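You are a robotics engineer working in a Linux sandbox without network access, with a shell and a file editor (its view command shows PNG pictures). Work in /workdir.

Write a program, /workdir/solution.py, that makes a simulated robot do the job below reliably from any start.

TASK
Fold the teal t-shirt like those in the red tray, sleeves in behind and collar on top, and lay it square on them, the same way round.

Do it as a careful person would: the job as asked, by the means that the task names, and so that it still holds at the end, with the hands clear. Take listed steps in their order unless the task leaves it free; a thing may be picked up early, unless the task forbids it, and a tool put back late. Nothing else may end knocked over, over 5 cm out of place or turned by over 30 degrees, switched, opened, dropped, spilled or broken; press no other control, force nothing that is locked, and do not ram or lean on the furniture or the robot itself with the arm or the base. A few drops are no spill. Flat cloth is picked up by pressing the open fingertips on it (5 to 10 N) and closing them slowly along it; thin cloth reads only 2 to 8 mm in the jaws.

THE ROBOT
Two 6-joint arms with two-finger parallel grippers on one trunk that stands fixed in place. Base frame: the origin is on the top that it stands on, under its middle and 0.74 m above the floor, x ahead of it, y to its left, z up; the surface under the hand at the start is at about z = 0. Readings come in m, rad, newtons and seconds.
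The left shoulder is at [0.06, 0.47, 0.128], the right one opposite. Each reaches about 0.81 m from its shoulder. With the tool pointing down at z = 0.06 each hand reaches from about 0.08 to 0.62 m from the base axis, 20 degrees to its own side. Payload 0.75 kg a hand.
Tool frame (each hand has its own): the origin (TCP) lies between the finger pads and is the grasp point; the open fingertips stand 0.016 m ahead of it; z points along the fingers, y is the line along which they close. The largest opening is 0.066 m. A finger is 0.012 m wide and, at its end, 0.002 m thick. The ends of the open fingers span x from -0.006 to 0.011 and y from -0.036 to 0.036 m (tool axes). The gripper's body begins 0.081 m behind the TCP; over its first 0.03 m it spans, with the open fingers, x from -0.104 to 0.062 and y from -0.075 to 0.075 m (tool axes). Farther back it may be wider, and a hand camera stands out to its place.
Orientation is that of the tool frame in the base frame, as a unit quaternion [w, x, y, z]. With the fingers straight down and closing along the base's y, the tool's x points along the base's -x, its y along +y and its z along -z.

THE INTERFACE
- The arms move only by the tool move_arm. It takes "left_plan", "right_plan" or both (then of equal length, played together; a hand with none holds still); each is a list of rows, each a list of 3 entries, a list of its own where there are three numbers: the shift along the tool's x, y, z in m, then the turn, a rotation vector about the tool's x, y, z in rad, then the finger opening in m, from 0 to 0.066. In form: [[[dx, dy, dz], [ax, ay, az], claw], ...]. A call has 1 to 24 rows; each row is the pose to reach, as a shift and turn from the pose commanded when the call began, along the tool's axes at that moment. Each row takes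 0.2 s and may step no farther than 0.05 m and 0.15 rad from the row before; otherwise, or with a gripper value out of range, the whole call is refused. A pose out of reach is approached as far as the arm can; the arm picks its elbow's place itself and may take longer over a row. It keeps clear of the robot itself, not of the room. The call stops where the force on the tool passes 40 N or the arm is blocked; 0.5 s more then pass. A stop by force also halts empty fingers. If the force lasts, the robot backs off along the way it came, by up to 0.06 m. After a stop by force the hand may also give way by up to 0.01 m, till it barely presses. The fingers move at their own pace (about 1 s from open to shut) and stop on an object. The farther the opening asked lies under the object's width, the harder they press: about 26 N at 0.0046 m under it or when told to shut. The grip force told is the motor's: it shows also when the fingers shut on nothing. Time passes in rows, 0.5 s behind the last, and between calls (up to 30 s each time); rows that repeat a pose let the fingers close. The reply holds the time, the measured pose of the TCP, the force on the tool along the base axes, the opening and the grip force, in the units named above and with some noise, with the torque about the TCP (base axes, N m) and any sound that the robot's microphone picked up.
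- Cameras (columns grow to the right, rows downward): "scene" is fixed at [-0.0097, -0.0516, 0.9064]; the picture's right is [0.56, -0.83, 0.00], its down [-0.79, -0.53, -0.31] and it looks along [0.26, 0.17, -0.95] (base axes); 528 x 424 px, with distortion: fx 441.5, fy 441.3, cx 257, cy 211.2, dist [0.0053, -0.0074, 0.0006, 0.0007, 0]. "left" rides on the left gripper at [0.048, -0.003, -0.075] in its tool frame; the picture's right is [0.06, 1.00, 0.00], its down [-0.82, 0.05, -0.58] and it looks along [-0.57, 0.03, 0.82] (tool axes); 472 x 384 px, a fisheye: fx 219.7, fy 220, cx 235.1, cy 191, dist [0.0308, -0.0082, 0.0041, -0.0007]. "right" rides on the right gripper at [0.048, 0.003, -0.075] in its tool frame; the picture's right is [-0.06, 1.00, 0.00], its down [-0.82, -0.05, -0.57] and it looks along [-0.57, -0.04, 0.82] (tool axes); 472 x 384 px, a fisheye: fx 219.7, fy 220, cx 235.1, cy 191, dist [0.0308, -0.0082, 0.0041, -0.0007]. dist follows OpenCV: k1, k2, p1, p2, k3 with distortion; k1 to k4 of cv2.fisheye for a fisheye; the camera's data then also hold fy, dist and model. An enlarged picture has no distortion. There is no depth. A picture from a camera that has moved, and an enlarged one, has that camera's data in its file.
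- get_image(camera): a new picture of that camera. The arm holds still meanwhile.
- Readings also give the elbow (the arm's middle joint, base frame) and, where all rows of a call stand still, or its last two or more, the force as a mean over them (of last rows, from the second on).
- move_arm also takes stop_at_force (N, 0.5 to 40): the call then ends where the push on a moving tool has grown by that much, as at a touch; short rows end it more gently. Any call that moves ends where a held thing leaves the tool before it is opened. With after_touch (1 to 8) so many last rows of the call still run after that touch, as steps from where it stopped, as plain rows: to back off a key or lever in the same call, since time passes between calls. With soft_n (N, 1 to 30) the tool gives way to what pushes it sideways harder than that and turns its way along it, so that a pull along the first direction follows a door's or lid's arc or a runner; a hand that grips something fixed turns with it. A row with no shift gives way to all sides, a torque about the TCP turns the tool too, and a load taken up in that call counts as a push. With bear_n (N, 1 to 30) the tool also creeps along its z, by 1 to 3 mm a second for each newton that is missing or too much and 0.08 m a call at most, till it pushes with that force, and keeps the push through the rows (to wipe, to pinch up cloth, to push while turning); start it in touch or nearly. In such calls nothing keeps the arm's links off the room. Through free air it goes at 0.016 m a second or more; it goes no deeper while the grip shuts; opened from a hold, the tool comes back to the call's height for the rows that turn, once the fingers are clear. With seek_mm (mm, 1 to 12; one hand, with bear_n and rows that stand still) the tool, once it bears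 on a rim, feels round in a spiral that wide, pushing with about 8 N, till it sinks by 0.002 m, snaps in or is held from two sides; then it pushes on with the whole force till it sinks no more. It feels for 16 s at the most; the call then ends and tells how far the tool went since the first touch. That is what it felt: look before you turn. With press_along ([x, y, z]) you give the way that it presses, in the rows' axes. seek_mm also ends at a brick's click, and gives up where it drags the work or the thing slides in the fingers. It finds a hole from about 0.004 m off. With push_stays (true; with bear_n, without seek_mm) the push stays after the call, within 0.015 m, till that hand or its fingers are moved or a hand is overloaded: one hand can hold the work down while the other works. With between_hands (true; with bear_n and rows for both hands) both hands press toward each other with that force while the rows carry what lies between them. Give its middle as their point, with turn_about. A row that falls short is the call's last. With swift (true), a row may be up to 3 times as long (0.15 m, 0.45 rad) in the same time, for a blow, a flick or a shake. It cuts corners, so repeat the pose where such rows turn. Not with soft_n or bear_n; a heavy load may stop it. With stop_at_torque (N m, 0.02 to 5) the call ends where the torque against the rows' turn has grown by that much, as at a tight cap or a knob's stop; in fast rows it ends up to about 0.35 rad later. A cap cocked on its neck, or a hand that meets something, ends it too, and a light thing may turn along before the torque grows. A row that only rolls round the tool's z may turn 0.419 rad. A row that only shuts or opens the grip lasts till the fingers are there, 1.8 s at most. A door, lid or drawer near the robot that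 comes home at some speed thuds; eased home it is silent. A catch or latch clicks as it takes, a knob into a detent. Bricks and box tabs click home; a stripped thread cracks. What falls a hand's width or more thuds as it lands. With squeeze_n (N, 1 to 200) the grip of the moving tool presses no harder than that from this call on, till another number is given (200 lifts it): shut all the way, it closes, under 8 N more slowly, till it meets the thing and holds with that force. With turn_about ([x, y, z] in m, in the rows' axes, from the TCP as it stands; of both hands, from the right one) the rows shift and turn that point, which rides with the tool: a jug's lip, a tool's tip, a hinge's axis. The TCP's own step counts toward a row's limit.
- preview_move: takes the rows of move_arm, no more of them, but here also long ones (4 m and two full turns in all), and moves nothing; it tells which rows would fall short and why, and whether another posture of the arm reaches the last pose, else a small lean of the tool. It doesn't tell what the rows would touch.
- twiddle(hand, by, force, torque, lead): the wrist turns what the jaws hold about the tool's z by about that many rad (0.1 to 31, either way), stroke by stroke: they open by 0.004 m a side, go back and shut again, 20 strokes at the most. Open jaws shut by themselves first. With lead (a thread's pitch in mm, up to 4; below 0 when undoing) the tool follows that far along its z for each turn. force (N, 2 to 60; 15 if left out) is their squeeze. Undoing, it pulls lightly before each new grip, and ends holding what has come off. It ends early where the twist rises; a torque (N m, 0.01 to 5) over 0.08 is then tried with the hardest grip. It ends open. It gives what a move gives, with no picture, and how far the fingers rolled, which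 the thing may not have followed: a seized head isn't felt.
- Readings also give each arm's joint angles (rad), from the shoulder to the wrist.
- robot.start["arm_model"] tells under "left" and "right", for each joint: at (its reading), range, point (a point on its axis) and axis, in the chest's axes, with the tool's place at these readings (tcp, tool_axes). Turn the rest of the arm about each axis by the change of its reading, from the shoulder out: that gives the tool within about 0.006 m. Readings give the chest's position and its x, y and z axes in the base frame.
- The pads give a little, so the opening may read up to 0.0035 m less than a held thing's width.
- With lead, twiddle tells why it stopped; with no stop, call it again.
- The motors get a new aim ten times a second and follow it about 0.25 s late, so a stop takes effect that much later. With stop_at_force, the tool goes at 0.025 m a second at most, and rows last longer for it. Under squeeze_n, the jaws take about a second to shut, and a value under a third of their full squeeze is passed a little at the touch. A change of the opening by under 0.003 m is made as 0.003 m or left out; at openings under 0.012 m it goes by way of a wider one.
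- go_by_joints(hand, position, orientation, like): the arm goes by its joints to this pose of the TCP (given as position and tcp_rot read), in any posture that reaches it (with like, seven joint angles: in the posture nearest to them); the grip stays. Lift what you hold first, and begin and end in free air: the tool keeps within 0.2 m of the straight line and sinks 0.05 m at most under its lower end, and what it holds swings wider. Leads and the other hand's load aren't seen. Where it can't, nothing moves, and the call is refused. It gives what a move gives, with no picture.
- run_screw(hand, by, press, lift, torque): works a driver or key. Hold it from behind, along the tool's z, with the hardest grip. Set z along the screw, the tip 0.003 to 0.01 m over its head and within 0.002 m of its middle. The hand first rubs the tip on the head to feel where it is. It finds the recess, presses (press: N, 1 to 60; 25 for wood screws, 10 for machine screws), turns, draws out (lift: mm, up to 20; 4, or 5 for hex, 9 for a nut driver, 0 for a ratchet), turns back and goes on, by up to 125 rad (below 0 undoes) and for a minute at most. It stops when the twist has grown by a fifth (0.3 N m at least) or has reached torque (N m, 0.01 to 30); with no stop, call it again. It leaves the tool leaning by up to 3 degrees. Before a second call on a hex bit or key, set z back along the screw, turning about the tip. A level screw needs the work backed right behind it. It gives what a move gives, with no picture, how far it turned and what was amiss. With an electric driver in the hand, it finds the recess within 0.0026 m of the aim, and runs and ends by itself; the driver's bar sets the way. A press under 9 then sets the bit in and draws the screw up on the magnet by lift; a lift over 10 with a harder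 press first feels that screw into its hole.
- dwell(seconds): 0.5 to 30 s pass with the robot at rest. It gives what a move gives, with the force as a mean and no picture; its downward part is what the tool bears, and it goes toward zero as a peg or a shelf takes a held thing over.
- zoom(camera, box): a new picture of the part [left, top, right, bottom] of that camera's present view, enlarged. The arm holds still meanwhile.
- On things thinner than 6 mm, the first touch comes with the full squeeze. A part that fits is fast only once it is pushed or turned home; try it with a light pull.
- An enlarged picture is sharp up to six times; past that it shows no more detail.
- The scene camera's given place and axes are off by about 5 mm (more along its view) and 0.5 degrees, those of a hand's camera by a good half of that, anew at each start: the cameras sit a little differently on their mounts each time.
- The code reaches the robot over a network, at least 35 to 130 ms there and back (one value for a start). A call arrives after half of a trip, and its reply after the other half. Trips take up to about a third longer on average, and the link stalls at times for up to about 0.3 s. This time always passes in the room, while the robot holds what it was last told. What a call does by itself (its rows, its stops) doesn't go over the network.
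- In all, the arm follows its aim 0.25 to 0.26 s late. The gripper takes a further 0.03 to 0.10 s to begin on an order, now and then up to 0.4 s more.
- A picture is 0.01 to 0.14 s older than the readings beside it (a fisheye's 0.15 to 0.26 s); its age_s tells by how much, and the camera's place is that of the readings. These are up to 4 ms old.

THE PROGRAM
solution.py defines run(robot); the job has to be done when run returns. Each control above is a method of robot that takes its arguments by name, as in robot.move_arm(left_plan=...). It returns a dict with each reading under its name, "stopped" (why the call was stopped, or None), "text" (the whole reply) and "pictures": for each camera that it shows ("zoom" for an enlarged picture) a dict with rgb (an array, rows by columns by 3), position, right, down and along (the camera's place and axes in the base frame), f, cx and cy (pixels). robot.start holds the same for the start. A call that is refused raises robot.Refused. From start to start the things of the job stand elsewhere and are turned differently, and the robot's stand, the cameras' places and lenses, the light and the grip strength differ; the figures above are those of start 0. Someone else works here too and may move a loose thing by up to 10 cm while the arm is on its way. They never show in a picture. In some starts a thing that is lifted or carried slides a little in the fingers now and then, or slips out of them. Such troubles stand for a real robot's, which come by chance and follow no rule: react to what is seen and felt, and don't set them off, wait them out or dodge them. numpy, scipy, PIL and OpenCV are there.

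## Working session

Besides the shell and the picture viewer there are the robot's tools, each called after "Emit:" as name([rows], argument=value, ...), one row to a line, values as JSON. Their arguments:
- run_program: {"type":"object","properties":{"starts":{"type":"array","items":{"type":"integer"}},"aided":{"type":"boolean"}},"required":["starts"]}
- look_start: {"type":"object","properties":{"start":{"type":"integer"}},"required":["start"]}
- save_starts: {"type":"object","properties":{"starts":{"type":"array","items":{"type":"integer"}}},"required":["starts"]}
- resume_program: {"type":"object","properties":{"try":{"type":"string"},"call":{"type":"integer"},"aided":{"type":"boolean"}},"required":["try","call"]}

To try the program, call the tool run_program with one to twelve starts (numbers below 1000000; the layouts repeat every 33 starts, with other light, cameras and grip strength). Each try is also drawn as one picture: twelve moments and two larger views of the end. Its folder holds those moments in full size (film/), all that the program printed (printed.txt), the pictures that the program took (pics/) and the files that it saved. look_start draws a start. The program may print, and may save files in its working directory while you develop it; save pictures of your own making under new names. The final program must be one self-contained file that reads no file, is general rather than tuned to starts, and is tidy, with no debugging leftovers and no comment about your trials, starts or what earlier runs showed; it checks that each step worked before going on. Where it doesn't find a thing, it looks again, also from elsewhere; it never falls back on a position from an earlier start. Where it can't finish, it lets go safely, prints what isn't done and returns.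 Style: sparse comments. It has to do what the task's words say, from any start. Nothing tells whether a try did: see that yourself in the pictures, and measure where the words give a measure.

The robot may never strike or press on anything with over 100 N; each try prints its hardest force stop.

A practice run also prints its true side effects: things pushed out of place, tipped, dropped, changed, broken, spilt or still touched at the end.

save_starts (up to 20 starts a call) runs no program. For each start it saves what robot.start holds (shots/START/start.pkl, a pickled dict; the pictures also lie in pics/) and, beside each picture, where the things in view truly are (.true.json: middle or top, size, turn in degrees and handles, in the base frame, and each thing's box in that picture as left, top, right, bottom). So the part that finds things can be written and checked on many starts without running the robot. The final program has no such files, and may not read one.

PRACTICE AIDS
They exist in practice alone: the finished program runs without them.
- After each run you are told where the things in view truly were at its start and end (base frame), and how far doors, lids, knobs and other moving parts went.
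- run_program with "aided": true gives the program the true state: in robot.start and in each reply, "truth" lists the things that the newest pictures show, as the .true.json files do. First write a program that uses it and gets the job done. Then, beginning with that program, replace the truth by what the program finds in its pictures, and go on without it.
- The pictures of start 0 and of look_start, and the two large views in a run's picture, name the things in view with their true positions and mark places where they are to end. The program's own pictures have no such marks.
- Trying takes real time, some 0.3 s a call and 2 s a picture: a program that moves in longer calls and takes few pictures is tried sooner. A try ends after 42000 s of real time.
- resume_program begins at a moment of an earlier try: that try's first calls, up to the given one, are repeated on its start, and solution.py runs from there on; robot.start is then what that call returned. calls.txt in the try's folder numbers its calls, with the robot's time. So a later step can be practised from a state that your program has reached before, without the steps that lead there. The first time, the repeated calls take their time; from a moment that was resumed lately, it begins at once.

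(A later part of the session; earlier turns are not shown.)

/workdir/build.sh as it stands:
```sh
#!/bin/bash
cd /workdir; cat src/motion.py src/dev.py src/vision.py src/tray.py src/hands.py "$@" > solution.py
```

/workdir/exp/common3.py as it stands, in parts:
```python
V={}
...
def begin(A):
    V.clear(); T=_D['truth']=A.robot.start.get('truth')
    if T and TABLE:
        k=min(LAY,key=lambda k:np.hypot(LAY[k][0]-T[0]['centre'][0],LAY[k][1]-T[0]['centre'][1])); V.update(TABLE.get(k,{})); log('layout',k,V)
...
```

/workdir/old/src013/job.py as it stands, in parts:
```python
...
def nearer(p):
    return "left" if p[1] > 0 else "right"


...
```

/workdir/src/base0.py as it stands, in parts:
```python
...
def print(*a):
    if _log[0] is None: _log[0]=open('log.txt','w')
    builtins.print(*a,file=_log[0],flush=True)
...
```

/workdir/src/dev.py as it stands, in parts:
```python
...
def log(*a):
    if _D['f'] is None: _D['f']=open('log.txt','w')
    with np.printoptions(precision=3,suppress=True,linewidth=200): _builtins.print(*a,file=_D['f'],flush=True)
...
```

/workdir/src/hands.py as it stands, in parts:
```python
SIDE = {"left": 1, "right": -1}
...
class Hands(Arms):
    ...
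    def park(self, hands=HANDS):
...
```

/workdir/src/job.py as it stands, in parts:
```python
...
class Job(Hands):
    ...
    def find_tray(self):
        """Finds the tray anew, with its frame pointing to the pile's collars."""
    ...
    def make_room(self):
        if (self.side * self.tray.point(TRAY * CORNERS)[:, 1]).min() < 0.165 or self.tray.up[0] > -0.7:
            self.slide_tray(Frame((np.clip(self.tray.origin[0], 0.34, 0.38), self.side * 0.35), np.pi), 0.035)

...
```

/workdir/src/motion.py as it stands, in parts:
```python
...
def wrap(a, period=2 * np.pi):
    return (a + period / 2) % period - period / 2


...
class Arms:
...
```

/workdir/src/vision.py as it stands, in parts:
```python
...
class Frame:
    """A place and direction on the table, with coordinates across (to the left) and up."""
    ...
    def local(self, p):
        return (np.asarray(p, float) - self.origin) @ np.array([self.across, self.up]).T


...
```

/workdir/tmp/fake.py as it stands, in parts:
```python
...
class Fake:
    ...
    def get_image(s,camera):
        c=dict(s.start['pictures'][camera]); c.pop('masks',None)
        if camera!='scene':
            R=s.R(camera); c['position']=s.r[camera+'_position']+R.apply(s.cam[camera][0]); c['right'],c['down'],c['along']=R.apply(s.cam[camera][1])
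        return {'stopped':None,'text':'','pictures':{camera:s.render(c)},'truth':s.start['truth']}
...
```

```bash
cd /workdir && for s in 378 370; do echo == $s; grep -v TEXT runs/022_start$s/log.txt | grep -v '  tray'| cut -c1-135 | sed -n 6,16p; done; echo 363;  grep -v TEXT runs/022_start363/log.txt | grep -v '  tray'| cut -c1-135 | sed -n 6,48p; grep -A3 -E '^(9|10|11|12)\b' runs/022_start378/calls.txt | cut -c1-200 | head
```

```text
== 378
  pic2 call6 right
  mv7 t=10.0 w=27 n=7  | r [0.33, -0.258, 0.107] e[-4, 3, 1] r1 F[0, 0, 2] g32.0/0
  pic3 call8 right
  rim [-0.08   0.142] [ 0.36 -0.26] 0.3 38 -0.00395252367299237
  mv9 t=11.7 w=34 n=4  | r [0.333, -0.263, 0.02] e[1, -1, 4] r0 F[0, -4, 17] g32.3/1
  mv10 t=12.5 w=40 n=1  | r [0.332, -0.263, 0.02] e[0, 0, -1] r0 F[1, 0, 5] g31.7/0
  mv11 t=13.8 w=46 n=1  | r [0.331, -0.263, 0.02] e[-1, 0, -1] r1 F[2, -1, 3] g3.7/32
  mv12 t=22.9 w=145 n=9  | r [0.512, -0.257, 0.02] e[-7, 4, -2] r1 F[-9, -2, 8] g3.7/32
  mv13 t=24.8 w=157 n=1  | r [0.512, -0.257, 0.02] e[-7, 4, -2] r1 F[3, 1, 1] g17.6/0
  mv14 t=25.9 w=163 n=2  | r [0.513, -0.262, 0.039] e[-6, -1, -23] r3 F[2, 1, -3] g17.8/0
  mv15 t=29.7 w=174 n=16  | r [0.254, -0.519, 0.197] e[4, 1, -3] r1 F[3, 0, 2] g17.8/0
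== 370
  pic2 call6 right
  mv7 t=9.2 w=24 n=7  | r [0.338, -0.252, 0.104] e[0, 0, -2] r1 F[1, 0, 2] g31.8/0
  pic3 call8 right
  rim [-0.08   0.142] [ 0.36 -0.26] 0.3 40 0.005665689444734126
  mv9 t=10.7 w=30 n=4  | r [0.344, -0.253, 0.02] e[2, -1, 3] r0 F[2, -1, 9] g31.8/0
  mv10 t=11.4 w=34 n=1  | r [0.344, -0.253, 0.02] e[0, 0, -1] r0 F[2, 2, 6] g31.8/0
  mv11 t=12.6 w=41 n=1  | r [0.343, -0.253, 0.02] e[-1, 0, -1] r0 F[0, 0, 9] g3.8/33
  mv12 t=21.2 w=88 n=9  | r [0.518, -0.252, 0.02] e[-6, 3, -2] r1 F[-10, -2, 5] g3.8/33
  mv13 t=22.2 w=93 n=1  | r [0.52, -0.254, 0.02] e[-4, 2, -2] r1 F[-5, 0, 4] g17.8/0
  mv14 t=23.2 w=96 n=2  | r [0.519, -0.259, 0.041] e[-5, -3, -21] r3 F[0, 1, -2] g17.8/0
  mv15 t=26.9 w=106 n=16  | r [0.252, -0.519, 0.197] e[2, 1, -3] r1 F[4, -1, 1] g17.8/0
363
  pic2 call6 right
  mv7 t=9.7 w=27 n=7  | r [0.284, -0.322, 0.104] e[-2, 1, -2] r1 F[0, 1, 2] g31.9/0
  pic3 call8 right
  rim [-0.08   0.142] [ 0.36 -0.26] -0.3 47 -0.00041015317186940403
  mv9 t=11.2 w=33 n=4  | r [0.294, -0.327, 0.02] e[8, -4, 4] r1 F[1, -5, 28] g31.9/0
  mv10 t=12.0 w=37 n=1  | r [0.295, -0.327, 0.02] e[0, 0, -1] r0 F[-4, -2, 17] g32.4/1
  mv11 t=13.2 w=44 n=1  | r [0.295, -0.328, 0.02] e[0, 0, -1] r1 F[-3, -1, 14] g3.8/29
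  mv12 t=21.0 w=87 n=8  | r [0.453, -0.383, 0.02] e[-3, 6, -2] r2 F[-8, 0, 8] g3.8/29
  mv13 t=21.9 w=92 n=1  | r [0.455, -0.387, 0.02] e[-1, 2, -2] r0 F[-3, -1, 6] g17.8/0
  mv14 t=22.9 w=94 n=2  | r [0.452, -0.388, 0.046] e[-4, 1, -16] r2 F[0, 0, -3] g17.8/0
  mv15 t=25.5 w=101 n=10  | r [0.25, -0.521, 0.197] e[0, -1, -3] r1 F[2, 0, 1] g17.8/0
  mv16 t=26.2 w=103 n=0  | r [0.25, -0.52, 0.197] e[0, 0, -3] r1 F[2, -1, 1] g17.8/0
  pic4 call17 scene
  mv18 t=28.4 w=111 n=7  | r [0.344, -0.274, 0.346] e[1, -2, -4] r1 F[-3, -2, -3] g66.0/0
  pic5 call19 right
  mv20 t=31.0 w=119 n=7  | r [0.448, -0.376, 0.104] e[-1, -1, -2] r1 F[0, 1, 1] g32.2/0
  pic6 call21 right
  rim [-0.08   0.142] [ 0.36 -0.26] -1.15 45 -0.0005602201602609158
  mv22 t=32.5 w=125 n=4  | r [0.451, -0.382, 0.02] e[2, -6, 4] r1 F[-2, -4, 17] g32.4/1
  mv23 t=33.3 w=130 n=1  | r [0.451, -0.382, 0.02] e[0, 0, -1] r0 F[-1, 0, 10] g31.9/0
  mv24 t=34.6 w=139 n=1  | r [0.451, -0.382, 0.02] e[0, 0, -1] r2 F[0, 0, 6] g3.8/29
  mv25 t=37.0 w=156 n=9  | r [0.294, -0.411, 0.02] e[0, -4, -2] r3 F[5, 1, 3] g4.1/29
  mv26 t=38.3 w=165 n=1  | r [0.294, -0.412, 0.02] e[0, -6, -2] r1 F[4, -1, 2] g17.5/0
  mv27 t=39.3 w=170 n=2  | r [0.29, -0.412, 0.056] e[-4, -5, -6] r1 F[1, 0, -3] g18.0/0
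  mv28 t=40.9 w=175 n=5  | r [0.247, -0.521, 0.194] e[-3, -1, -6] r1 F[0, -1, -3] g18.0/0
  mv29 t=41.6 w=177 n=0  | r [0.248, -0.521, 0.195] e[-2, -1, -5] r1 F[1, 0, 0] g18.0/0
  pic7 call30 scene
  mv31 t=43.8 w=185 n=7  | r [0.343, -0.273, 0.342] e[0, -1, -8] r1 F[-3, -2, -5] g66.0/0
  pic8 call32 right
  mv33 t=46.3 w=194 n=7  | r [0.289, -0.4, 0.104] e[-3, 2, -2] r0 F[1, 0, 2] g32.2/0
  pic9 call34 right
  rim [-0.08   0.142] [ 0.36 -0.26] -1.15 49 -0.0025007536648930517
  mv35 t=47.9 w=200 n=4  | r [0.29, -0.4, 0.02] e[-2, 1, 4] r0 F[-7, -3, 30] g31.7/0
  mv36 t=48.7 w=206 n=1  | r [0.29, -0.4, 0.021] e[0, 0, -1] r0 F[2, -1, 7] g31.7/0
  mv37 t=49.8 w=212 n=1  | r [0.289, -0.4, 0.02] e[-1, 0, -1] r2 F[2, -1, 3] g4.1/30
  mv38 t=52.3 w=237 n=9  | r [0.202, -0.282, 0.02] e[0, -2, -2] r2 F[-2, -5, 9] g3.8/29
  mv39 t=53.2 w=242 n=1  | r [0.201, -0.281, 0.02] e[-1, -2, -2] r1 F[-2, -4, 8] g17.3/0
  mv40 t=54.2 w=247 n=2  | r [0.199, -0.284, 0.056] e[-3, -4, -6] r1 F[0, 0, -2] g18.0/0
  mv41 t=56.6 w=253 n=9  | r [0.246, -0.519, 0.193] e[-4, 1, -7] r1 F[-2, 0, -2] g18.0/0
  mv42 t=57.3 w=255 n=0  | r [0.247, -0.52, 0.196] e[-3, 0, -4] r1 F[-2, 0, -2] g18.0/0
  pic10 call43 scene
  mv44 t=59.5 w=261 n=7  | r [0.346, -0.272, 0.344] e[3, -1, -6] r1 F[-2, -2, -3] g65.5/0
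  pic11 call45 right
9 11.7 s move_arm
10 12.5 s move_arm
11 13.8 s move_arm
12 22.9 s move_arm
13 24.8 s move_arm
14 25.9 s move_arm
15 29.7 s move_arm
```

```bash
cd /workdir && grep -A1 -E 'mv(14|243|244|257) ' runs/022_start378/log.txt | cut -c1-900; echo; for s in 022_start363 022_start370 022_start378 022_start386 022_start389 022_start390 021_start345 021_start330 021_start337; do python3 - $s <<'EOF'
import sys,re
L=[l for l in open('/workdir/runs/'+sys.argv[1]+'/log.txt') if 'TEXT' not in l]
out=[]
for i,l in enumerate(L):
    if l.startswith('  rim') and all(x.startswith('  mv') for x in L[i+1:i+7]):
        t=[float(re.search(r't=([\d.]+)',x)[1]) for x in L[i+1:i+7]]; w=[float(re.search(r'w=([\d.]+)',x)[1]) for x in L[i+1:i+7]]
        out.append(f"{t[2]-t[1]:.1f}/{t[4]-t[3]:.1f}({(w[3]-w[2])/(t[3]-t[2]):.0f})")
print(sys.argv[1],' '.join(out))
EOF
done
```

```text
  mv14 t=25.9 w=163 n=2  | r [0.513, -0.262, 0.039] e[-6, -1, -23] r3 F[2, 1, -3] g17.8/0
   TEXT  178 right_grip_force: 0.1 right_joint angles: [0.429, 0.627, 0.0, 1.274, 0.003, 1.288, -1.634] right_elbow: [0.2641, -0.3773, 0.336] right joints allow a turn about the tool's z of: [4.538, -1.396] chest position: [0.0, -0.0001, 0.1281] chest axes: [[1.0, 0.0, 0.0], [0.0, 1.0, 0.0], [0.0, 0.0, 1.0]]
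--
  mv243 t=396.5 w=5083 n=2  | r [0.386, -0.104, 0.041] e[-6, -4, -21] r4 F[0, 2, -3] g17.8/0
   TEXT  .0178 right_grip_force: 0.0 right_joint angles: [0.841, 0.583, 0.0, 1.347, 0.0, 1.241, 0.445] right_elbow: [0.2028, -0.3099, 0.3461] right joints allow a turn about the tool's z of: [2.618, -3.491] chest position: [0.0, -0.0001, 0.1281] chest axes: [[1.0, 0.0, 0.0], [0.0, 1.0, 0.0], [0.0, 0.0, 1.0]]
  mv244 t=399.3 w=5132 n=11  | r [0.273, -0.531, 0.186] e[23, -11, -15] r3 F[3, -1, 0] g17.8/0
   TEXT  right_grip_force: 0.0 right_joint angles: [-0.291, -0.443, 0.0, 2.147, 0.012, 1.445, -0.349] right_elbow: [-0.0122, -0.4481, 0.4249] right joints allow a turn about the tool's z of: [3.316, -2.618] chest position: [0.0, -0.0001, 0.1281] chest axes: [[1.0, 0.0, 0.0], [0.0, 1.0, 0.0], [0.0, 0.0, 1.0]]
--
  mv257 t=417.4 w=5485 n=11  | r [0.27, -0.535, 0.189] e[20, -15, -11] r4 F[3, -2, 1] g17.8/0
   TEXT  178 right_grip_force: 0.0 right_joint angles: [-0.312, -0.457, 0.0, 2.145, 0.01, 1.45, -0.38] right_elbow: [-0.015, -0.4461, 0.4229] right joints allow a turn about the tool's z of: [3.316, -2.618] chest position: [0.0, -0.0001, 0.1281] chest axes: [[1.0, 0.0, 0.0], [0.0, 1.0, 0.0], [0.0, 0.0, 1.0]]

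022_start363 1.2/0.9(6) 1.3/1.3(7) 1.1/0.9(10) 1.2/1.0(6) 1.4/1.0(5) 1.2/0.9(8) 1.2/1.9(20) 5.5/0.9(27) 1.1/0.9(26) 5.6/0.9(45)
022_start370 1.2/1.0(5) 1.2/1.0(6) 1.2/1.0(5) 1.2/1.4(6) 1.2/1.0(6) 1.1/1.4(7) 1.2/1.0(9) 1.2/1.0(8) 1.1/1.8(10)
022_start378 1.3/1.9(11) 1.3/1.1(6) 1.3/1.0(6) 1.3/1.5(6) 1.5/1.5(7) 1.3/1.9(33) 1.2/1.8(35) 1.4/1.5(25) 1.3/1.1(14)
022_start386 1.2/1.0(7) 1.6/1.9(19)
022_start389 1.3/1.0(5) 1.4/1.0(6) 1.7/1.0(25)
022_start390 1.3/1.1(6) 1.4/1.0(5) 1.3/1.1(14)
021_start345 1.5/1.8(8) 1.2/1.0(7) 1.2/1.0(6) 1.3/1.0(5) 1.3/1.0(6) 1.3/2.3(22) 1.2/1.8(22) 1.2/1.4(21) 1.2/1.8(19)
021_start330 1.1/0.9(6) 1.2/0.9(6) 1.1/0.9(17) 1.4/0.9(6) 1.3/0.9(5) 1.4/1.1(6) 1.1/0.9(24) 1.1/1.0(9) 1.1/0.9(10) 1.2/1.0(18)
021_start337 1.4/1.0(6) 1.2/1.0(6) 1.2/1.0(6) 1.3/1.0(5) 1.2/1.9(7) 1.1/1.0(5) 1.4/1.0(25) 1.2/1.0(20) 1.2/1.0(18) 1.2/1.0(19) 1.2/5.6(17) 1.2/1.8(16)
```

```bash
cd /workdir && cat > exp/e17.py <<'EOF'
TABLE={}
_play=Arms.play
def probe(A,tag):
    r=A.robot.get_image(camera='scene'); T=r.get('truth') or []
    g=lambda n:([t for t in T if n in t['name']]+[None])[0]
    tr,ye,wh=g('tray'),g('yellow'),g('white')
    if tr:
        fr=Frame(tr['centre'][:2],np.radians(tr['yaw']+90))
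        log('    P',tr['centre'],tr['yaw'],*[(np.round(1000*fr.local(t['centre'][:2])).astype(int).tolist(),round(wrap(t['yaw']-tr['yaw'],360)),t['centre'][2]) if t else None for t in (ye,wh)],{k:v for k,v in tr.items() if 'tilt' in k or k=='top_z'},'T',A.reading['right_wrist_torque'],A.reading['text'].split('time_s')[0][:200].replace('\n',' '))
def play(self,rows,**o):
    ok=_play(self,rows,**o)
    if V.get('probe') and min(self.aim[h][2] for h in rows)<0.12: probe(self,'')
    return ok
Arms.play=play
def run(robot):
    job=Job(robot); begin(job); V['probe']=1
    job.find_tray(); job.side=SIDE[nearer(job.tray.origin)]
    job.make_room(); job.park()
EOF
./build.sh src/job.py exp/common3.py exp/e17.py
```

```text
(no output)
```

Emit:
run_program(starts=[378,345,363,411,396,403], aided=true)

```text
start 378: the program ran to its end; ended at 102 s after 88 calls; force stops 0; side effects: pile tray was pushed out of place; picture: runs/023_start378/film.png
truly, at the start (base frame, m): teal t-shirt middle [0.225, 0.056, 0.032], its own corners (two of the hem, then the upper outer ends) [[0.146, 0.062, 0.001], [0.219, 0.06, 0.001], [0.261, -0.049, 0.001], [0.182, 0.14, 0.001]], the middle of its top edge [0.305, 0.022, 0.005], 21% lying open; folded yellow t-shirt middle [0.185, -0.22, 0.035], turned -78.0 degrees; folded white t-shirt middle [0.184, -0.21, 0.014], turned -80.0 degrees; red linen tray middle [0.182, -0.217, 0.007], turned -79.0 degrees
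truly, at the end (base frame, m): teal t-shirt middle [0.225, 0.056, 0.032], its own corners (two of the hem, then the upper outer ends) [[0.146, 0.062, 0.001], [0.219, 0.06, 0.001], [0.265, -0.045, 0.001], [0.182, 0.14, 0.001]], the middle of its top edge [0.305, 0.022, 0.005], 20% lying open; folded yellow t-shirt middle [0.333, -0.348, 0.035], turned 90.0 degrees; folded white t-shirt middle [0.365, -0.368, 0.014], turned 91.0 degrees; red linen tray middle [0.345, -0.352, 0.007], turned 92.0 degrees

start 345: the program ran to its end; ended at 95 s after 88 calls; force stops 0; side effects: pile tray was pushed out of place; picture: runs/023_start345/film.png
truly, at the start (base frame, m): teal t-shirt middle [0.225, 0.056, 0.032], its own corners (two of the hem, then the upper outer ends) [[0.146, 0.062, 0.001], [0.219, 0.06, 0.001], [0.261, -0.049, 0.001], [0.182, 0.14, 0.001]], the middle of its top edge [0.305, 0.022, 0.005], 21% lying open; folded yellow t-shirt middle [0.185, -0.22, 0.035], turned -78.0 degrees; folded white t-shirt middle [0.184, -0.21, 0.014], turned -80.0 degrees; red linen tray middle [0.182, -0.217, 0.007], turned -79.0 degrees
truly, at the end (base frame, m): teal t-shirt middle [0.225, 0.056, 0.032], its own corners (two of the hem, then the upper outer ends) [[0.146, 0.062, 0.001], [0.219, 0.06, 0.001], [0.264, -0.046, 0.001], [0.182, 0.14, 0.001]], the middle of its top edge [0.305, 0.022, 0.005], 20% lying open; folded yellow t-shirt middle [0.334, -0.351, 0.035], turned 91.0 degrees; folded white t-shirt middle [0.363, -0.367, 0.014], turned 88.0 degrees; red linen tray middle [0.34, -0.357, 0.007], turned 91.0 degrees

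start 363: the program ran to its end; ended at 101 s after 108 calls; force stops 0; side effects: pile tray was pushed out of place; picture: runs/023_start363/film.png
truly, at the start (base frame, m): teal t-shirt middle [0.205, 0.037, 0.032], its own corners (two of the hem, then the upper outer ends) [[0.126, 0.032, 0.001], [0.198, 0.041, 0.001], [0.255, -0.061, 0.001], [0.149, 0.114, 0.001]], the middle of its top edge [0.289, 0.015, 0.005], 21% lying open; folded yellow t-shirt middle [0.162, -0.238, 0.035], turned -97.0 degrees; folded white t-shirt middle [0.161, -0.24, 0.014], turned -99.0 degrees; red linen tray middle [0.16, -0.234, 0.007], turned -98.0 degrees
truly, at the end (base frame, m): teal t-shirt middle [0.205, 0.037, 0.032], its own corners (two of the hem, then the upper outer ends) [[0.126, 0.032, 0.001], [0.198, 0.041, 0.001], [0.256, -0.061, 0.001], [0.149, 0.114, 0.001]], the middle of its top edge [0.289, 0.015, 0.005], 20% lying open; folded yellow t-shirt middle [0.357, -0.344, 0.035], turned 96.0 degrees; folded white t-shirt middle [0.353, -0.349, 0.014], turned 93.0 degrees; red linen tray middle [0.352, -0.343, 0.007], turned 94.0 degrees

start 411: the program ran to its end; ended at 97 s after 88 calls; force stops 0; side effects: pile tray was pushed out of place; picture: runs/023_start411/film.png
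truly, at the start (base frame, m): teal t-shirt middle [0.225, 0.056, 0.032], its own corners (two of the hem, then the upper outer ends) [[0.146, 0.062, 0.001], [0.219, 0.06, 0.001], [0.261, -0.049, 0.001], [0.182, 0.14, 0.001]], the middle of its top edge [0.305, 0.022, 0.005], 21% lying open; folded yellow t-shirt middle [0.185, -0.22, 0.035], turned -78.0 degrees; folded white t-shirt middle [0.184, -0.21, 0.014], turned -80.0 degrees; red linen tray middle [0.182, -0.217, 0.007], turned -79.0 degrees
truly, at the end (base frame, m): teal t-shirt middle [0.225, 0.056, 0.032], its own corners (two of the hem, then the upper outer ends) [[0.146, 0.062, 0.001], [0.219, 0.06, 0.001], [0.265, -0.045, 0.001], [0.182, 0.14, 0.001]], the middle of its top edge [0.305, 0.022, 0.005], 20% lying open; folded yellow t-shirt middle [0.339, -0.351, 0.035], turned 94.0 degrees; folded white t-shirt middle [0.338, -0.357, 0.014], turned 91.0 degrees; red linen tray middle [0.341, -0.354, 0.007], turned 92.0 degrees

start 396: the program ran to its end; ended at 99 s after 108 calls; force stops 0; side effects: pile tray was pushed out of place; picture: runs/023_start396/film.png
truly, at the start (base frame, m): teal t-shirt middle [0.205, 0.037, 0.032], its own corners (two of the hem, then the upper outer ends) [[0.126, 0.032, 0.001], [0.198, 0.041, 0.001], [0.255, -0.061, 0.001], [0.149, 0.114, 0.001]], the middle of its top edge [0.289, 0.015, 0.005], 21% lying open; folded yellow t-shirt middle [0.163, -0.238, 0.035], turned -97.0 degrees; folded white t-shirt middle [0.161, -0.24, 0.014], turned -99.0 degrees; red linen tray middle [0.16, -0.234, 0.007], turned -98.0 degrees
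truly, at the end (base frame, m): teal t-shirt middle [0.205, 0.037, 0.032], its own corners (two of the hem, then the upper outer ends) [[0.126, 0.032, 0.001], [0.198, 0.041, 0.001], [0.255, -0.061, 0.001], [0.149, 0.114, 0.001]], the middle of its top edge [0.289, 0.015, 0.005], 21% lying open; folded yellow t-shirt middle [0.357, -0.334, 0.035], turned 95.0 degrees; folded white t-shirt middle [0.355, -0.34, 0.014], turned 93.0 degrees; red linen tray middle [0.355, -0.335, 0.007], turned 94.0 degrees

start 403: the program ran to its end; ended at 93 s after 88 calls; force stops 0; side effects: pile tray was pushed out of place; picture: runs/023_start403/film.png
truly, at the start (base frame, m): teal t-shirt middle [0.22, 0.065, 0.032], its own corners (two of the hem, then the upper outer ends) [[0.146, 0.093, 0.001], [0.216, 0.071, 0.001], [0.226, -0.045, 0.001], [0.201, 0.158, 0.001]], the middle of its top edge [0.288, 0.011, 0.005], 21% lying open; folded yellow t-shirt middle [0.189, -0.217, 0.035], turned -77.0 degrees; folded white t-shirt middle [0.188, -0.208, 0.014], turned -79.0 degrees; red linen tray middle [0.186, -0.215, 0.007], turned -78.0 degrees
truly, at the end (base frame, m): teal t-shirt middle [0.221, 0.065, 0.032], its own corners (two of the hem, then the upper outer ends) [[0.146, 0.093, 0.001], [0.216, 0.071, 0.001], [0.226, -0.045, 0.001], [0.201, 0.158, 0.001]], the middle of its top edge [0.288, 0.011, 0.005], 21% lying open; folded yellow t-shirt middle [0.343, -0.36, 0.035], turned 94.0 degrees; folded white t-shirt middle [0.342, -0.365, 0.014], turned 92.0 degrees; red linen tray middle [0.345, -0.362, 0.007], turned 94.0 degrees
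```

```bash
cd /workdir; for s in 378 345 363; do echo == $s; grep -v TEXT runs/023_start$s/log.txt | grep -E '^  mv|    P|  rim' | grep -B1 -E '    P|rim' | grep -v '^--' | cut -c1-200 | head -32; done
```

```text
== 378
  mv7 t=10.2 w=33 n=7  | r [0.329, -0.258, 0.108] e[-3, 3, 2] r0 F[0, 0, 2] g32.0/0
    P [0.182, -0.217, 0.007] -79.0 ([-4, 2], 1, 0.035) ([6, 3], -1, 0.014) {'tilt': 0} T [-0.08, 0.09, 0.01] 
  rim [-0.08   0.142] [ 0.36 -0.26] 0.3 39 -0.0019053689437973365
  mv9 t=12.1 w=45 n=4  | r [0.332, -0.263, 0.02] e[1, -1, 4] r1 F[-1, -4, 19] g32.3/1
    P [0.181, -0.217, 0.007] -79.0 ([-18, 33], -9, 0.095) ([16, -12], -2, 0.014) {'tilt': 0} T [-0.21, 0.54, 0.03] 
  mv10 t=13.1 w=53 n=1  | r [0.332, -0.263, 0.02] e[0, 0, -1] r0 F[2, -1, 6] g31.7/0
    P [0.181, -0.217, 0.007] -79.0 ([-17, 30], -8, 0.092) ([16, -13], -2, 0.014) {'tilt': 0} T [0.09, -0.02, 0.0] 
  mv11 t=14.5 w=62 n=1  | r [0.331, -0.262, 0.02] e[-1, 0, -1] r1 F[1, -1, 2] g3.7/32
    P [0.177, -0.217, 0.007] -80.0 ([-11, 27], 0, 0.058) ([21, -20], -1, 0.014) {'tilt': 0} T [0.3, -0.05, 0.14] 
  mv12 t=23.9 w=199 n=9  | r [0.513, -0.256, 0.02] e[-7, 4, -2] r1 F[-8, -3, 7] g3.7/33
    P [0.353, -0.256, 0.007] -63.0 ([-12, 25], 0, 0.056) ([12, -24], -1, 0.014) {'tilt': 0} T [0.06, -0.18, 0.0] 
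  mv13 t=25.9 w=210 n=1  | r [0.514, -0.256, 0.02] e[-6, 4, -1] r1 F[3, 1, 0] g17.6/0
    P [0.353, -0.256, 0.007] -63.0 ([-11, 21], -2, 0.06) ([11, -25], -1, 0.014) {'tilt': 0} T [-0.01, 0.11, -0.02] 
  mv14 t=27.1 w=218 n=2  | r [0.514, -0.262, 0.04] e[-6, -1, -22] r3 F[1, 1, -3] g17.8/0
    P [0.353, -0.256, 0.007] -63.0 ([-1, 16], -4, 0.035) ([12, -24], -1, 0.014) {'tilt': 0} T [0.07, -0.09, 0.0] 
  mv20 t=38.2 w=259 n=11  | r [0.44, -0.108, 0.104] e[2, 1, -2] r1 F[1, 0, 3] g31.0/0
    P [0.353, -0.256, 0.007] -63.0 ([-1, 16], -4, 0.035) ([12, -24], -1, 0.014) {'tilt': 0} T [-0.14, 0.06, -0.03] 
  rim [0.08  0.142] [ 0.36 -0.26] 1.15 32 -0.0033005251926542245
  mv22 t=40.2 w=271 n=4  | r [0.437, -0.11, 0.02] e[1, 0, 5] r0 F[-1, -1, 18] g31.8/2
    P [0.353, -0.256, 0.007] -63.0 ([-5, 13], -3, 0.035) ([11, -25], -1, 0.014) {'tilt': 0} T [-0.24, 0.4, -0.01] 
  mv23 t=41.2 w=278 n=1  | r [0.437, -0.11, 0.021] e[0, 0, -1] r0 F[-3, -2, 9] g31.4/1
    P [0.353, -0.256, 0.007] -63.0 ([-5, 13], -3, 0.035) ([11, -25], -1, 0.014) {'tilt': 0} T [0.05, 0.1, 0.02] 
  mv24 t=42.6 w=289 n=1  | r [0.436, -0.11, 0.021] e[-1, 1, -1] r1 F[-1, -4, 9] g3.7/33
    P [0.349, -0.256, 0.007] -64.0 ([-5, 13], -3, 0.035) ([12, -24], -1, 0.014) {'tilt': 0} T [0.1, 0.01, 0.16] 
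  mv25 t=45.0 w=307 n=8  | r [0.274, -0.126, 0.02] e[4, -3, -1] r3 F[4, 5, 7] g3.8/32
    P [0.359, -0.273, 0.007] -4.0 ([-5, 12], -2, 0.035) ([12, -22], -1, 0.014) {'tilt': 0} T [-0.06, 0.15, -0.31] 
  mv26 t=46.3 w=316 n=1  | r [0.271, -0.126, 0.02] e[2, -2, -2] r0 F[4, 5, 6] g17.4/0
    P [0.359, -0.276, 0.007] -3.0 ([-5, 13], -3, 0.035) ([13, -22], -1, 0.014) {'tilt': 0} T [-0.12, 0.06, -0.01] 
  mv27 t=47.5 w=323 n=2  | r [0.266, -0.132, 0.047] e[-3, -8, -15] r2 F[1, 1, -3] g17.8/0
    P [0.359, -0.276, 0.007] -3.0 ([-5, 13], -3, 0.035) ([13, -22], -1, 0.014) {'tilt': 0} T [0.11, -0.07, 0.0] 
  mv33 t=58.9 w=367 n=7  | r [0.28, -0.125, 0.109] e[-1, 1, 3] r0 F[0, 0, 2] g35.7/0
    P [0.359, -0.276, 0.007] -3.0 ([-5, 13], -3, 0.035) ([13, -22], -1, 0.014) {'tilt': 0} T [-0.07, 0.06, 0.02] 
== 345
  mv7 t=9.7 w=30 n=7  | r [0.333, -0.252, 0.106] e[-3, 2, -1] r1 F[1, 2, 1] g31.9/0
    P [0.182, -0.217, 0.007] -79.0 ([-4, 2], 1, 0.035) ([6, 3], -1, 0.014) {'tilt': 0} T [-0.09, 0.12, -0.04] 
  rim [-0.08   0.142] [ 0.36 -0.26] 0.3 39 -0.008756071897687179
  mv9 t=11.3 w=40 n=4  | r [0.333, -0.258, 0.02] e[2, -3, 4] r0 F[-1, -5, 21] g32.5/1
    P [0.181, -0.217, 0.007] -79.0 ([-15, 25], -4, 0.091) ([14, -14], -2, 0.014) {'tilt': 0} T [-0.18, 0.54, 0.04] 
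  mv10 t=12.2 w=46 n=1  | r [0.333, -0.258, 0.02] e[0, 0, -1] r0 F[-1, -2, 9] g32.2/0
    P [0.182, -0.217, 0.007] -79.0 ([-14, 22], -3, 0.089) ([14, -15], -2, 0.014) {'tilt': 0} T [0.05, 0.08, -0.01] 
  mv11 t=13.8 w=56 n=1  | r [0.333, -0.26, 0.02] e[0, -1, -1] r1 F[0, 0, 7] g3.8/23
    P [0.18, -0.218, 0.007] -79.0 ([-12, 16], 4, 0.051) ([17, -19], -3, 0.014) {'tilt': 0} T [0.1, 0.1, 0.15] 
  mv12 t=22.8 w=186 n=9  | r [0.51, -0.256, 0.02] e[-6, 6, -2] r1 F[-8, -1, 8] g3.8/23
    P [0.351, -0.256, 0.007] -64.0 ([-12, 14], 4, 0.046) ([8, -24], -3, 0.014) {'tilt': 0} T [0.21, 0.01, -0.13] 
  mv13 t=24.6 w=199 n=1  | r [0.511, -0.256, 0.02] e[-6, 6, -1] r1 F[1, 0, 1] g17.4/0
    P [0.351, -0.256, 0.007] -64.0 ([-8, 9], 2, 0.048) ([8, -24], -3, 0.014) {'tilt': 0} T [0.04, -0.09, 0.0] 
  mv14 t=25.7 w=207 n=2  | r [0.512, -0.264, 0.04] e[-5, -1, -22] r2 F[1, 0, -3] g17.7/0
    P [0.351, -0.256, 0.007] -64.0 ([-3, 9], -1, 0.035) ([8, -24], -3, 0.014) {'tilt': 0} T [0.05, -0.1, -0.02] 
  mv20 t=36.2 w=243 n=11  | r [0.442, -0.114, 0.104] e[-2, -1, -2] r1 F[0, 0, 2] g31.9/0
    P [0.351, -0.256, 0.007] -64.0 ([-3, 9], -1, 0.035) ([8, -24], -3, 0.014) {'tilt': 0} T [-0.06, 0.07, -0.01] 
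  rim [0.08  0.142] [ 0.36 -0.26] 1.15 35 -0.009010723017080835
  mv22 t=37.9 w=253 n=4  | r [0.438, -0.117, 0.02] e[-1, -1, 4] r1 F[-1, -2, 15] g33.1/3
    P [0.351, -0.256, 0.007] -64.0 ([-4, 7], -1, 0.035) ([8, -24], -3, 0.014) {'tilt': 0} T [-0.32, 0.46, 0.04] 
  mv23 t=38.8 w=259 n=1  | r [0.438, -0.117, 0.02] e[0, 0, -1] r1 F[-1, -1, 8] g32.8/2
    P [0.351, -0.256, 0.007] -64.0 ([-4, 7], -1, 0.035) ([8, -24], -3, 0.014) {'tilt': 0} T [-0.02, 0.07, 0.01] 
  mv24 t=40.0 w=266 n=1  | r [0.438, -0.116, 0.02] e[1, 1, -1] r1 F[2, 1, 8] g3.8/23
    P [0.348, -0.257, 0.007] -64.0 ([-4, 7], -1, 0.035) ([8, -24], -3, 0.014) {'tilt': 0} T [0.06, 0.07, 0.2] 
  mv25 t=42.5 w=283 n=9  | r [0.278, -0.128, 0.02] e[6, -2, -2] r3 F[5, 4, 8] g4.1/23
    P [0.352, -0.276, 0.007] -6.0 ([-4, 6], -1, 0.035) ([5, -23], -2, 0.014) {'tilt': 0} T [-0.04, 0.21, -0.35] 
  mv26 t=43.8 w=293 n=1  | r [0.275, -0.127, 0.02] e[3, -1, -2] r1 F[3, 3, 4] g17.7/0
    P [0.351, -0.278, 0.007] -5.0 ([-4, 7], -1, 0.035) ([6, -22], -3, 0.014) {'tilt': 0} T [-0.09, 0.03, -0.03] 
  mv27 t=44.9 w=299 n=2  | r [0.269, -0.132, 0.048] e[-4, -6, -14] r2 F[0, 1, -3] g18.0/0
    P [0.351, -0.278, 0.007] -5.0 ([-3, 6], -1, 0.035) ([6, -22], -3, 0.014) {'tilt': 0} T [0.08, -0.08, 0.03] 
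  mv33 t=55.8 w=340 n=7  | r [0.292, -0.13, 0.103] e[2, -3, -3] r1 F[-1, 0, 2] g31.9/0
    P [0.351, -0.278, 0.007] -5.0 ([-3, 6], -1, 0.035) ([6, -22], -3, 0.014) {'tilt': 0} T [-0.02, 0.09, -0.01] 
== 363
  mv7 t=9.9 w=34 n=7  | r [0.282, -0.321, 0.103] e[-3, 1, -3] r0 F[0, 1, 2] g31.9/0
    P [0.16, -0.234, 0.007] -98.0 ([-4, 3], 1, 0.035) ([-6, 2], -1, 0.014) {'tilt': 0} T [-0.03, 0.13, -0.03] 
  rim [-0.08   0.142] [ 0.36 -0.26] -0.3 49 0.00029744741566495314
  mv9 t=11.5 w=42 n=4  | r [0.294, -0.326, 0.02] e[8, -3, 4] r1 F[1, -5, 29] g31.9/0
    P [0.16, -0.234, 0.007] -98.0 ([-3, 2], 1, 0.034) ([-6, 2], -1, 0.014) {'tilt': 0} T [-0.1, 0.64, 0.09] 
  mv10 t=12.3 w=48 n=1  | r [0.294, -0.326, 0.02] e[0, 0, -1] r0 F[-4, -2, 13] g32.2/0
    P [0.16, -0.234, 0.007] -98.0 ([-3, 2], 1, 0.035) ([-6, 2], -1, 0.014) {'tilt': 0} T [0.08, 0.14, -0.02] 
  mv11 t=13.8 w=57 n=1  | r [0.295, -0.326, 0.02] e[1, 0, -1] r1 F[-1, 1, 13] g3.8/29
    P [0.165, -0.236, 0.007] -98.0 ([-3, 3], 2, 0.035) ([-5, 2], -1, 0.014) {'tilt': 0} T [-0.17, 0.14, -0.21] 
  mv12 t=21.6 w=116 n=8  | r [0.453, -0.383, 0.02] e[-3, 6, -2] r2 F[-6, 1, 8] g3.8/30
    P [0.346, -0.264, 0.007] -110.0 ([-2, 3], 1, 0.035) ([2, -1], -2, 0.014) {'tilt': 0} T [0.28, -0.12, 0.2] 
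  mv13 t=22.6 w=123 n=1  | r [0.456, -0.388, 0.02] e[-1, 2, -2] r0 F[-3, -1, 6] g17.8/0
    P [0.344, -0.265, 0.007] -111.0 ([-2, 3], 1, 0.035) ([3, -1], -1, 0.014) {'tilt': 0} T [0.07, 0.11, -0.04] 
  mv14 t=23.7 w=128 n=2  | r [0.453, -0.388, 0.046] e[-4, 1, -16] r2 F[1, 0, -3] g17.8/0
    P [0.344, -0.265, 0.007] -111.0 ([-2, 3], 1, 0.035) ([3, -1], -1, 0.014) {'tilt': 0} T [0.06, -0.14, 0.01] 
  mv20 t=31.6 w=160 n=7  | r [0.447, -0.378, 0.104] e[-1, 0, -2] r1 F[1, 0, 2] g32.2/0
    P [0.344, -0.265, 0.007] -111.0 ([-2, 3], 1, 0.035) ([3, -1], -1, 0.014) {'tilt': 0} T [0.01, 0.1, -0.03] 
  rim [-0.08   0.142] [ 0.36 -0.26] -1.15 44 0.001494077050139056
  mv22 t=33.3 w=167 n=4  | r [0.453, -0.384, 0.021] e[4, -6, 5] r1 F[2, -3, 11] g31.7/0
    P [0.344, -0.265, 0.007] -111.0 ([-2, 1], 2, 0.038) ([3, -1], -1, 0.014) {'tilt': 0} T [0.29, 0.47, 0.02] 
  mv23 t=34.1 w=173 n=1  | r [0.453, -0.384, 0.02] e[0, 0, -2] r0 F[0, -1, 4] g31.7/0
    P [0.344, -0.265, 0.007] -111.0 ([-1, -1], 1, 0.034) ([3, -2], -1, 0.014) {'tilt': 0} T [0.04, -0.11, 0.01] 
  mv24 t=35.5 w=182 n=1  | r [0.452, -0.384, 0.02] e[-1, -1, -2] r1 F[-1, 0, 5] g3.8/30
    P [0.344, -0.267, 0.007] -110.0 ([-2, 1], 1, 0.035) ([2, -1], -2, 0.014) {'tilt': 0} T [0.03, -0.09, -0.17] 
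  mv25 t=38.0 w=195 n=9  | r [0.293, -0.412, 0.02] e[0, -5, -2] r3 F[3, -1, 4] g4.1/29
    P [0.34, -0.261, 0.007] -169.0 ([-2, 1], 1, 0.035) ([6, 3], -2, 0.014) {'tilt': 0} T [0.2, 0.23, 0.37] 
  mv26 t=39.4 w=205 n=1  | r [0.293, -0.413, 0.02] e[0, -6, -2] r1 F[5, -1, 3] g17.5/0
    P [0.341, -0.257, 0.007] -170.0 ([-2, 1], 2, 0.035) ([7, 3], -1, 0.014) {'tilt': 0} T [-0.02, 0.12, 0.01] 
  mv27 t=40.4 w=210 n=2  | r [0.289, -0.412, 0.055] e[-4, -5, -7] r1 F[1, 0, -3] g18.0/0
    P [0.341, -0.257, 0.007] -170.0 ([-2, 1], 2, 0.035) ([7, 3], -1, 0.014) {'tilt': 0} T [-0.02, -0.1, 0.02] 
  mv33 t=47.5 w=236 n=7  | r [0.287, -0.402, 0.104] e[-3, 2, -2] r1 F[0, 0, 2] g31.7/0
    P [0.341, -0.257, 0.007] -170.0 ([-2, 1], 2, 0.035) ([7, 3], -1, 0.014) {'tilt': 0} T [-0.05, 0.13, -0.04] 
```

```bash
cd /workdir; cat > tmp/t_grip.py <<'EOF'
import re,glob,sys,numpy as np
E=[]
for d in sorted(glob.glob('/workdir/runs/'+sys.argv[1])):
    L=[l for l in open(d+'/log.txt') if l.startswith(('  mv','    P','  rim'))]
    for i,l in enumerate(L):
        if l.startswith('  rim') and i+12<=len(L) and L[i+2].startswith('    P'):
            P=[x for x in L[i-1:i+13] if x.startswith('    P')]
            if len(P)<7: continue
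            c=[np.array(eval(re.search(r'P (\[.*?\])',x)[1])) for x in P]; yaw=[float(re.search(r'\] (-?[\d.]+) ',x)[1]) for x in P]
            ye=[eval(re.search(r'(\(\[.*?\))',x)[1]) for x in P]
            t=np.radians(yaw[0]+90); up=np.array([np.cos(t),np.sin(t),0]); m=float(l.split()[-1])
            e=1000*(c[3]-c[0])@up; E.append(e)
            g=[re.search(r'g([\d.]+/\d+)',x)[1] for x in (L[i+5],L[i+7])]
            print(d[-3:],'rim %+.0f'%(1000*m),'tray moved at grip %+.0f'%e,'yellow z',max(y[2] for y in ye),'shift',np.array(ye[-1][0])-ye[0][0],'asked',round(np.degrees(float(l.split()[-3]))),'turned',(yaw[-1]-yaw[0]+180)%360-180,g,'z',re.search(r', ([\d.]+)\] e',L[i+5])[1])
print(np.mean(E),np.std(E))
EOF
python3 tmp/t_grip.py '023_*'; grep -v TEXT runs/022_start370/log.txt | grep -B12 -A8 '^drag' | cut -c1-190 | head -22;  grep -v TEXT runs/022_start378/log.txt | grep -B5 -A8 '^drag' | cut -c1-190 | head -22; cat tmp/sh.py | head -30
```

```text
345 rim -9 tray moved at grip -2 yellow z 0.091 shift [1 7] asked 17 turned 15.0 ['3.8/23', '3.8/23'] z 0.02
345 rim -9 tray moved at grip -3 yellow z 0.035 shift [ 0 -3] asked 66 turned 59.0 ['3.8/23', '4.1/23'] z 0.02
345 rim -2 tray moved at grip +1 yellow z 0.046 shift [-3  0] asked 66 turned 56.0 ['3.8/23', '5.2/23'] z 0.02
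345 rim +0 tray moved at grip -1 yellow z 0.036 shift [0 0] asked 43 turned 40.0 ['3.8/23', '3.8/23'] z 0.02
363 rim +0 tray moved at grip +5 yellow z 0.035 shift [2 0] asked -17 turned -13.0 ['3.8/29', '3.8/30'] z 0.02
363 rim +1 tray moved at grip +1 yellow z 0.038 shift [ 0 -2] asked -66 turned -59.0 ['3.8/30', '4.1/29'] z 0.02
363 rim -4 tray moved at grip -8 yellow z 0.035 shift [ 3 -7] asked -66 turned -60.0 ['4.1/29', '3.8/29'] z 0.021
363 rim -1 tray moved at grip -4 yellow z 0.035 shift [0 1] asked -45 turned -40.0 ['3.8/30', '3.8/29'] z 0.02
363 rim +5 tray moved at grip -1 yellow z 0.035 shift [0 0] asked -1 turned 4.0 ['4.1/30', '3.8/29'] z 0.02
378 rim -2 tray moved at grip -5 yellow z 0.095 shift [ 3 14] asked 17 turned 16.0 ['3.7/32', '3.7/33'] z 0.02
378 rim -3 tray moved at grip -4 yellow z 0.035 shift [-4 -3] asked 66 turned 60.0 ['3.7/33', '3.8/32'] z 0.021
378 rim -4 tray moved at grip +4 yellow z 0.035 shift [0 0] asked 66 turned 64.0 ['3.7/32', '3.8/32'] z 0.02
378 rim -8 tray moved at grip +0 yellow z 0.044 shift [ 1 -1] asked 34 turned 31.0 ['3.8/32', '3.7/32'] z 0.02
396 rim -1 tray moved at grip -2 yellow z 0.035 shift [ 2 -2] asked -17 turned -13.0 ['3.9/25', '3.9/25'] z 0.02
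396 rim +3 tray moved at grip -5 yellow z 0.035 shift [ 1 -4] asked -66 turned -57.0 ['4.3/25', '4.7/25'] z 0.02
396 rim -11 tray moved at grip -3 yellow z 0.035 shift [ 1 -1] asked -66 turned -57.0 ['4.3/25', '4.7/25'] z 0.021
396 rim -8 tray moved at grip +0 yellow z 0.035 shift [0 1] asked -49 turned -43.0 ['3.9/25', '3.9/26'] z 0.02
396 rim -1 tray moved at grip -1 yellow z 0.035 shift [-1  0] asked -2 turned 2.0 ['3.9/25', '3.9/25'] z 0.02
403 rim +1 tray moved at grip -2 yellow z 0.038 shift [ 0 -2] asked 17 turned 17.0 ['4.1/33', '4.1/33'] z 0.02
403 rim -7 tray moved at grip -0 yellow z 0.035 shift [0 1] asked 66 turned 62.0 ['3.7/34', '4.1/33'] z 0.02
403 rim -1 tray moved at grip +2 yellow z 0.035 shift [1 0] asked 66 turned 63.0 ['3.7/32', '4.1/33'] z 0.02
403 rim -3 tray moved at grip +0 yellow z 0.035 shift [0 0] asked 31 turned 30.0 ['3.7/33', '3.7/33'] z 0.02
411 rim -6 tray moved at grip +3 yellow z 0.035 shift [1 0] asked 17 turned 16.0 ['3.7/33', '3.7/33'] z 0.02
411 rim -6 tray moved at grip -1 yellow z 0.035 shift [-1  0] asked 66 turned 61.0 ['3.7/33', '3.8/33'] z 0.02
411 rim -6 tray moved at grip -1 yellow z 0.035 shift [1 0] asked 66 turned 62.0 ['3.7/33', '3.7/34'] z 0.02
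411 rim -5 tray moved at grip -1 yellow z 0.035 shift [0 0] asked 33 turned 32.0 ['3.7/33', '3.7/33'] z 0.02
-1.0992755583774332 2.7852480275059093
  edges 1 [0.091 0.095 0.095 0.083 0.09  0.09  0.086]
  edges -1 [0.096 0.094 0.098 0.105 0.107 0.099 0.099]
  mv178 t=275.9 w=3443 n=14  | l [0.479, 0.151, 0.046] e[-1, 3, -4] r1 F[1, 0, 1] g44.1/0 | r [0.48, -0.004, 0.037] e[-2, -2, -13] r1 F[-8, -6, -1] g44.1/0
  pic45 call179 left
  aim [0.479 0.145] [ 0.018 -0.002] 0.97 0.78
  pic46 call180 right
  aim [0.481 0.001] [0.01  0.006] 0.99 0.77
  mv181 t=277.2 w=3472 n=3  | l [0.493, 0.145, 0.022] e[-2, -3, 11] r1 F[-6, 4, 18] g44.8/2 | r [0.489, 0.001, 0.019] e[-1, 1, 8] r1 F[-10, -11, 17] g43.0/0
  mv182 t=280.6 w=3540 n=1  | l [0.493, 0.14, 0.023] e[-1, -8, 12] r1 F[-2, 1, 18] g4.2/26 | r [0.49, 0.007, 0.02] e[0, 6, 9] r1 F[-1, -2, 13] g2.4/17
  got [-0.005 -0.007] [-0.002  0.003]
  mv183 t=282.3 w=3573 n=6  | l [0.515, 0.14, 0.196] e[-1, -2, -10] r1 F[-7, 4, -2] g3.8/15 | r [0.508, 0.005, 0.172] e[0, 2, -32] r4 F[2, 1, -2] g2.4/17
  pic47 call184 scene
drag tops [0.403 0.411] gap 0.12820235178973288 panel [0.006 0.115] 0.030759526070469168
  mv185 t=285.0 w=3626 n=10  | l [0.188, 0.162, 0.042] e[3, 2, -2] r1 F[0, -1, 2] g3.8/15 | r [0.178, 0.026, 0.041] e[-5, -1, -3] r1 F[0, 2, 2] g2.4/16
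  mv186 t=286.2 w=3647 n=1  | l [0.186, 0.163, 0.04] e[1, 3, -4] r1 F[-2, 0, 1] g29.7/0 | r [0.179, 0.026, 0.04] e[-4, -1, -4] r1 F[-1, -1, 0] g30.4/0
  mv187 t=287.1 w=3664 n=2  | l [0.176, 0.18, 0.073] e[1, 3, -5] r1 F[1, -3, -2] g29.7/0 | r [0.168, 0.012, 0.064] e[-4, 2, -14] r2 F[1, 6, -2] g30.4/0
  mv188 t=290.3 w=3683 n=13  | l [0.249, 0.479, 0.195] e[-1, -1, -5] r1 F[-2, 0, -3] g29.7/0 | r [0.245, -0.52, 0.196] e[-5, 0, -4] r1 F[-1, 0, -2] g30.4/0
  mv189 t=291.1 w=3686 n=0  | l [0.248, 0.479, 0.195] e[-2, -1, -5] r1 F[0, -1, -2] g29.7/0
  mv190 t=291.8 w=3688 n=0  | r [0.246, -0.519, 0.196] e[-4, 1, -4] r1 F[-2, -1, -1] g30.4/0
  pic48 call191 scene
LOOK folded 0.0384 1 bundle [0.278 0.084] -1.2 [0.198 0.192] 0.012 -0.013 0.0036 {}
--
  mv182 t=297.9 w=3647 n=1  | l [0.491, 0.169, 0.024] e[0, 4, 6] r1 F[-9, 7, 15] g43.0/0
  mv183 t=301.1 w=3707 n=1  | l [0.49, 0.162, 0.026] e[-2, -3, 7] r1 F[-3, 2, 12] g4.3/28 | r [0.471, 0.012, 0.022] e[-3, 6, 11] r1 F[-1, 0, 14] g7.5/14
  got [-0.006 -0.002] [-0.007  0.004]
  mv184 t=303.0 w=3755 n=6  | l [0.502, 0.163, 0.182] e[-3, 0, -24] r2 F[0, -1, -2] g4.5/17 | r [0.5, 0.011, 0.177] e[-2, 3, -28] r3 F[7, 6, 0] g5.8/15
  pic47 call185 scene
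drag tops [0.417 0.403] gap 0.14480928322756642 panel [-0.001  0.108] 0.01281981047290115
  mv186 t=305.9 w=3825 n=10  | l [0.165, 0.162, 0.043] e[2, 4, -1] r1 F[0, -1, 3] g4.5/17 | r [0.17, 0.008, 0.042] e[3, 0, -1] r1 F[1, 0, 2] g5.8/15
  mv187 t=311.5 w=3932 n=1  | l [0.164, 0.164, 0.041] e[1, 6, -3] r0 F[0, 0, 1] g30.4/0 | r [0.17, 0.007, 0.04] e[3, -1, -4] r1 F[1, 0, 2] g29.8/0
  mv188 t=312.6 w=3952 n=2  | l [0.153, 0.178, 0.072] e[0, 4, -6] r1 F[0, -3, -2] g30.4/0 | r [0.158, -0.009, 0.066] e[2, 0, -13] r1 F[0, 5, -2] g29.8/0
  mv189 t=316.0 w=3970 n=13  | l [0.247, 0.481, 0.194] e[-3, 1, -6] r1 F[-3, -1, -2] g30.4/0 | r [0.249, -0.523, 0.198] e[-1, -3, -2] r1 F[-2, 1, -3] g29.8/0
  mv190 t=316.9 w=3972 n=0  | l [0.248, 0.48, 0.195] e[-3, 0, -5] r1 F[-2, 1, -3] g30.4/0
  mv191 t=317.8 w=3975 n=0  | r [0.25, -0.521, 0.197] e[0, -1, -3] r1 F[2, -1, 2] g29.8/0
  pic48 call192 scene
LOOK folded 0.0435 1 bundle [0.241 0.093] -2.9 [0.193 0.223] 0.016 -0.012 0.0049 {}
import sys; sys.path.insert(0,'/workdir/tmp')
from rect import *
# usage: sh.py rundirglob pattern cols res [y0 y1]
run=sys.argv[1]; pat=sys.argv[2]; cols=int(sys.argv[3]); res=float(sys.argv[4]) if len(sys.argv)>4 else 0.002
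k=dict(y0=float(sys.argv[5]),y1=float(sys.argv[6])) if len(sys.argv)>5 else {}
ims=[]
for r in run.split(','):
  for d in sorted(glob.glob(f'/workdir/runs/{r}'),key=lambda d:int(d.split('start')[-1])):
    fs=sorted(set(f for p in pat.split(',') for f in glob.glob(f'{d}/r*_{p}.pkl')))
    ims+=[draw(f,res=res,**k) for f in fs]
sheet(ims,cols,'/workdir/tmp/v.png'); print(len(ims))
```

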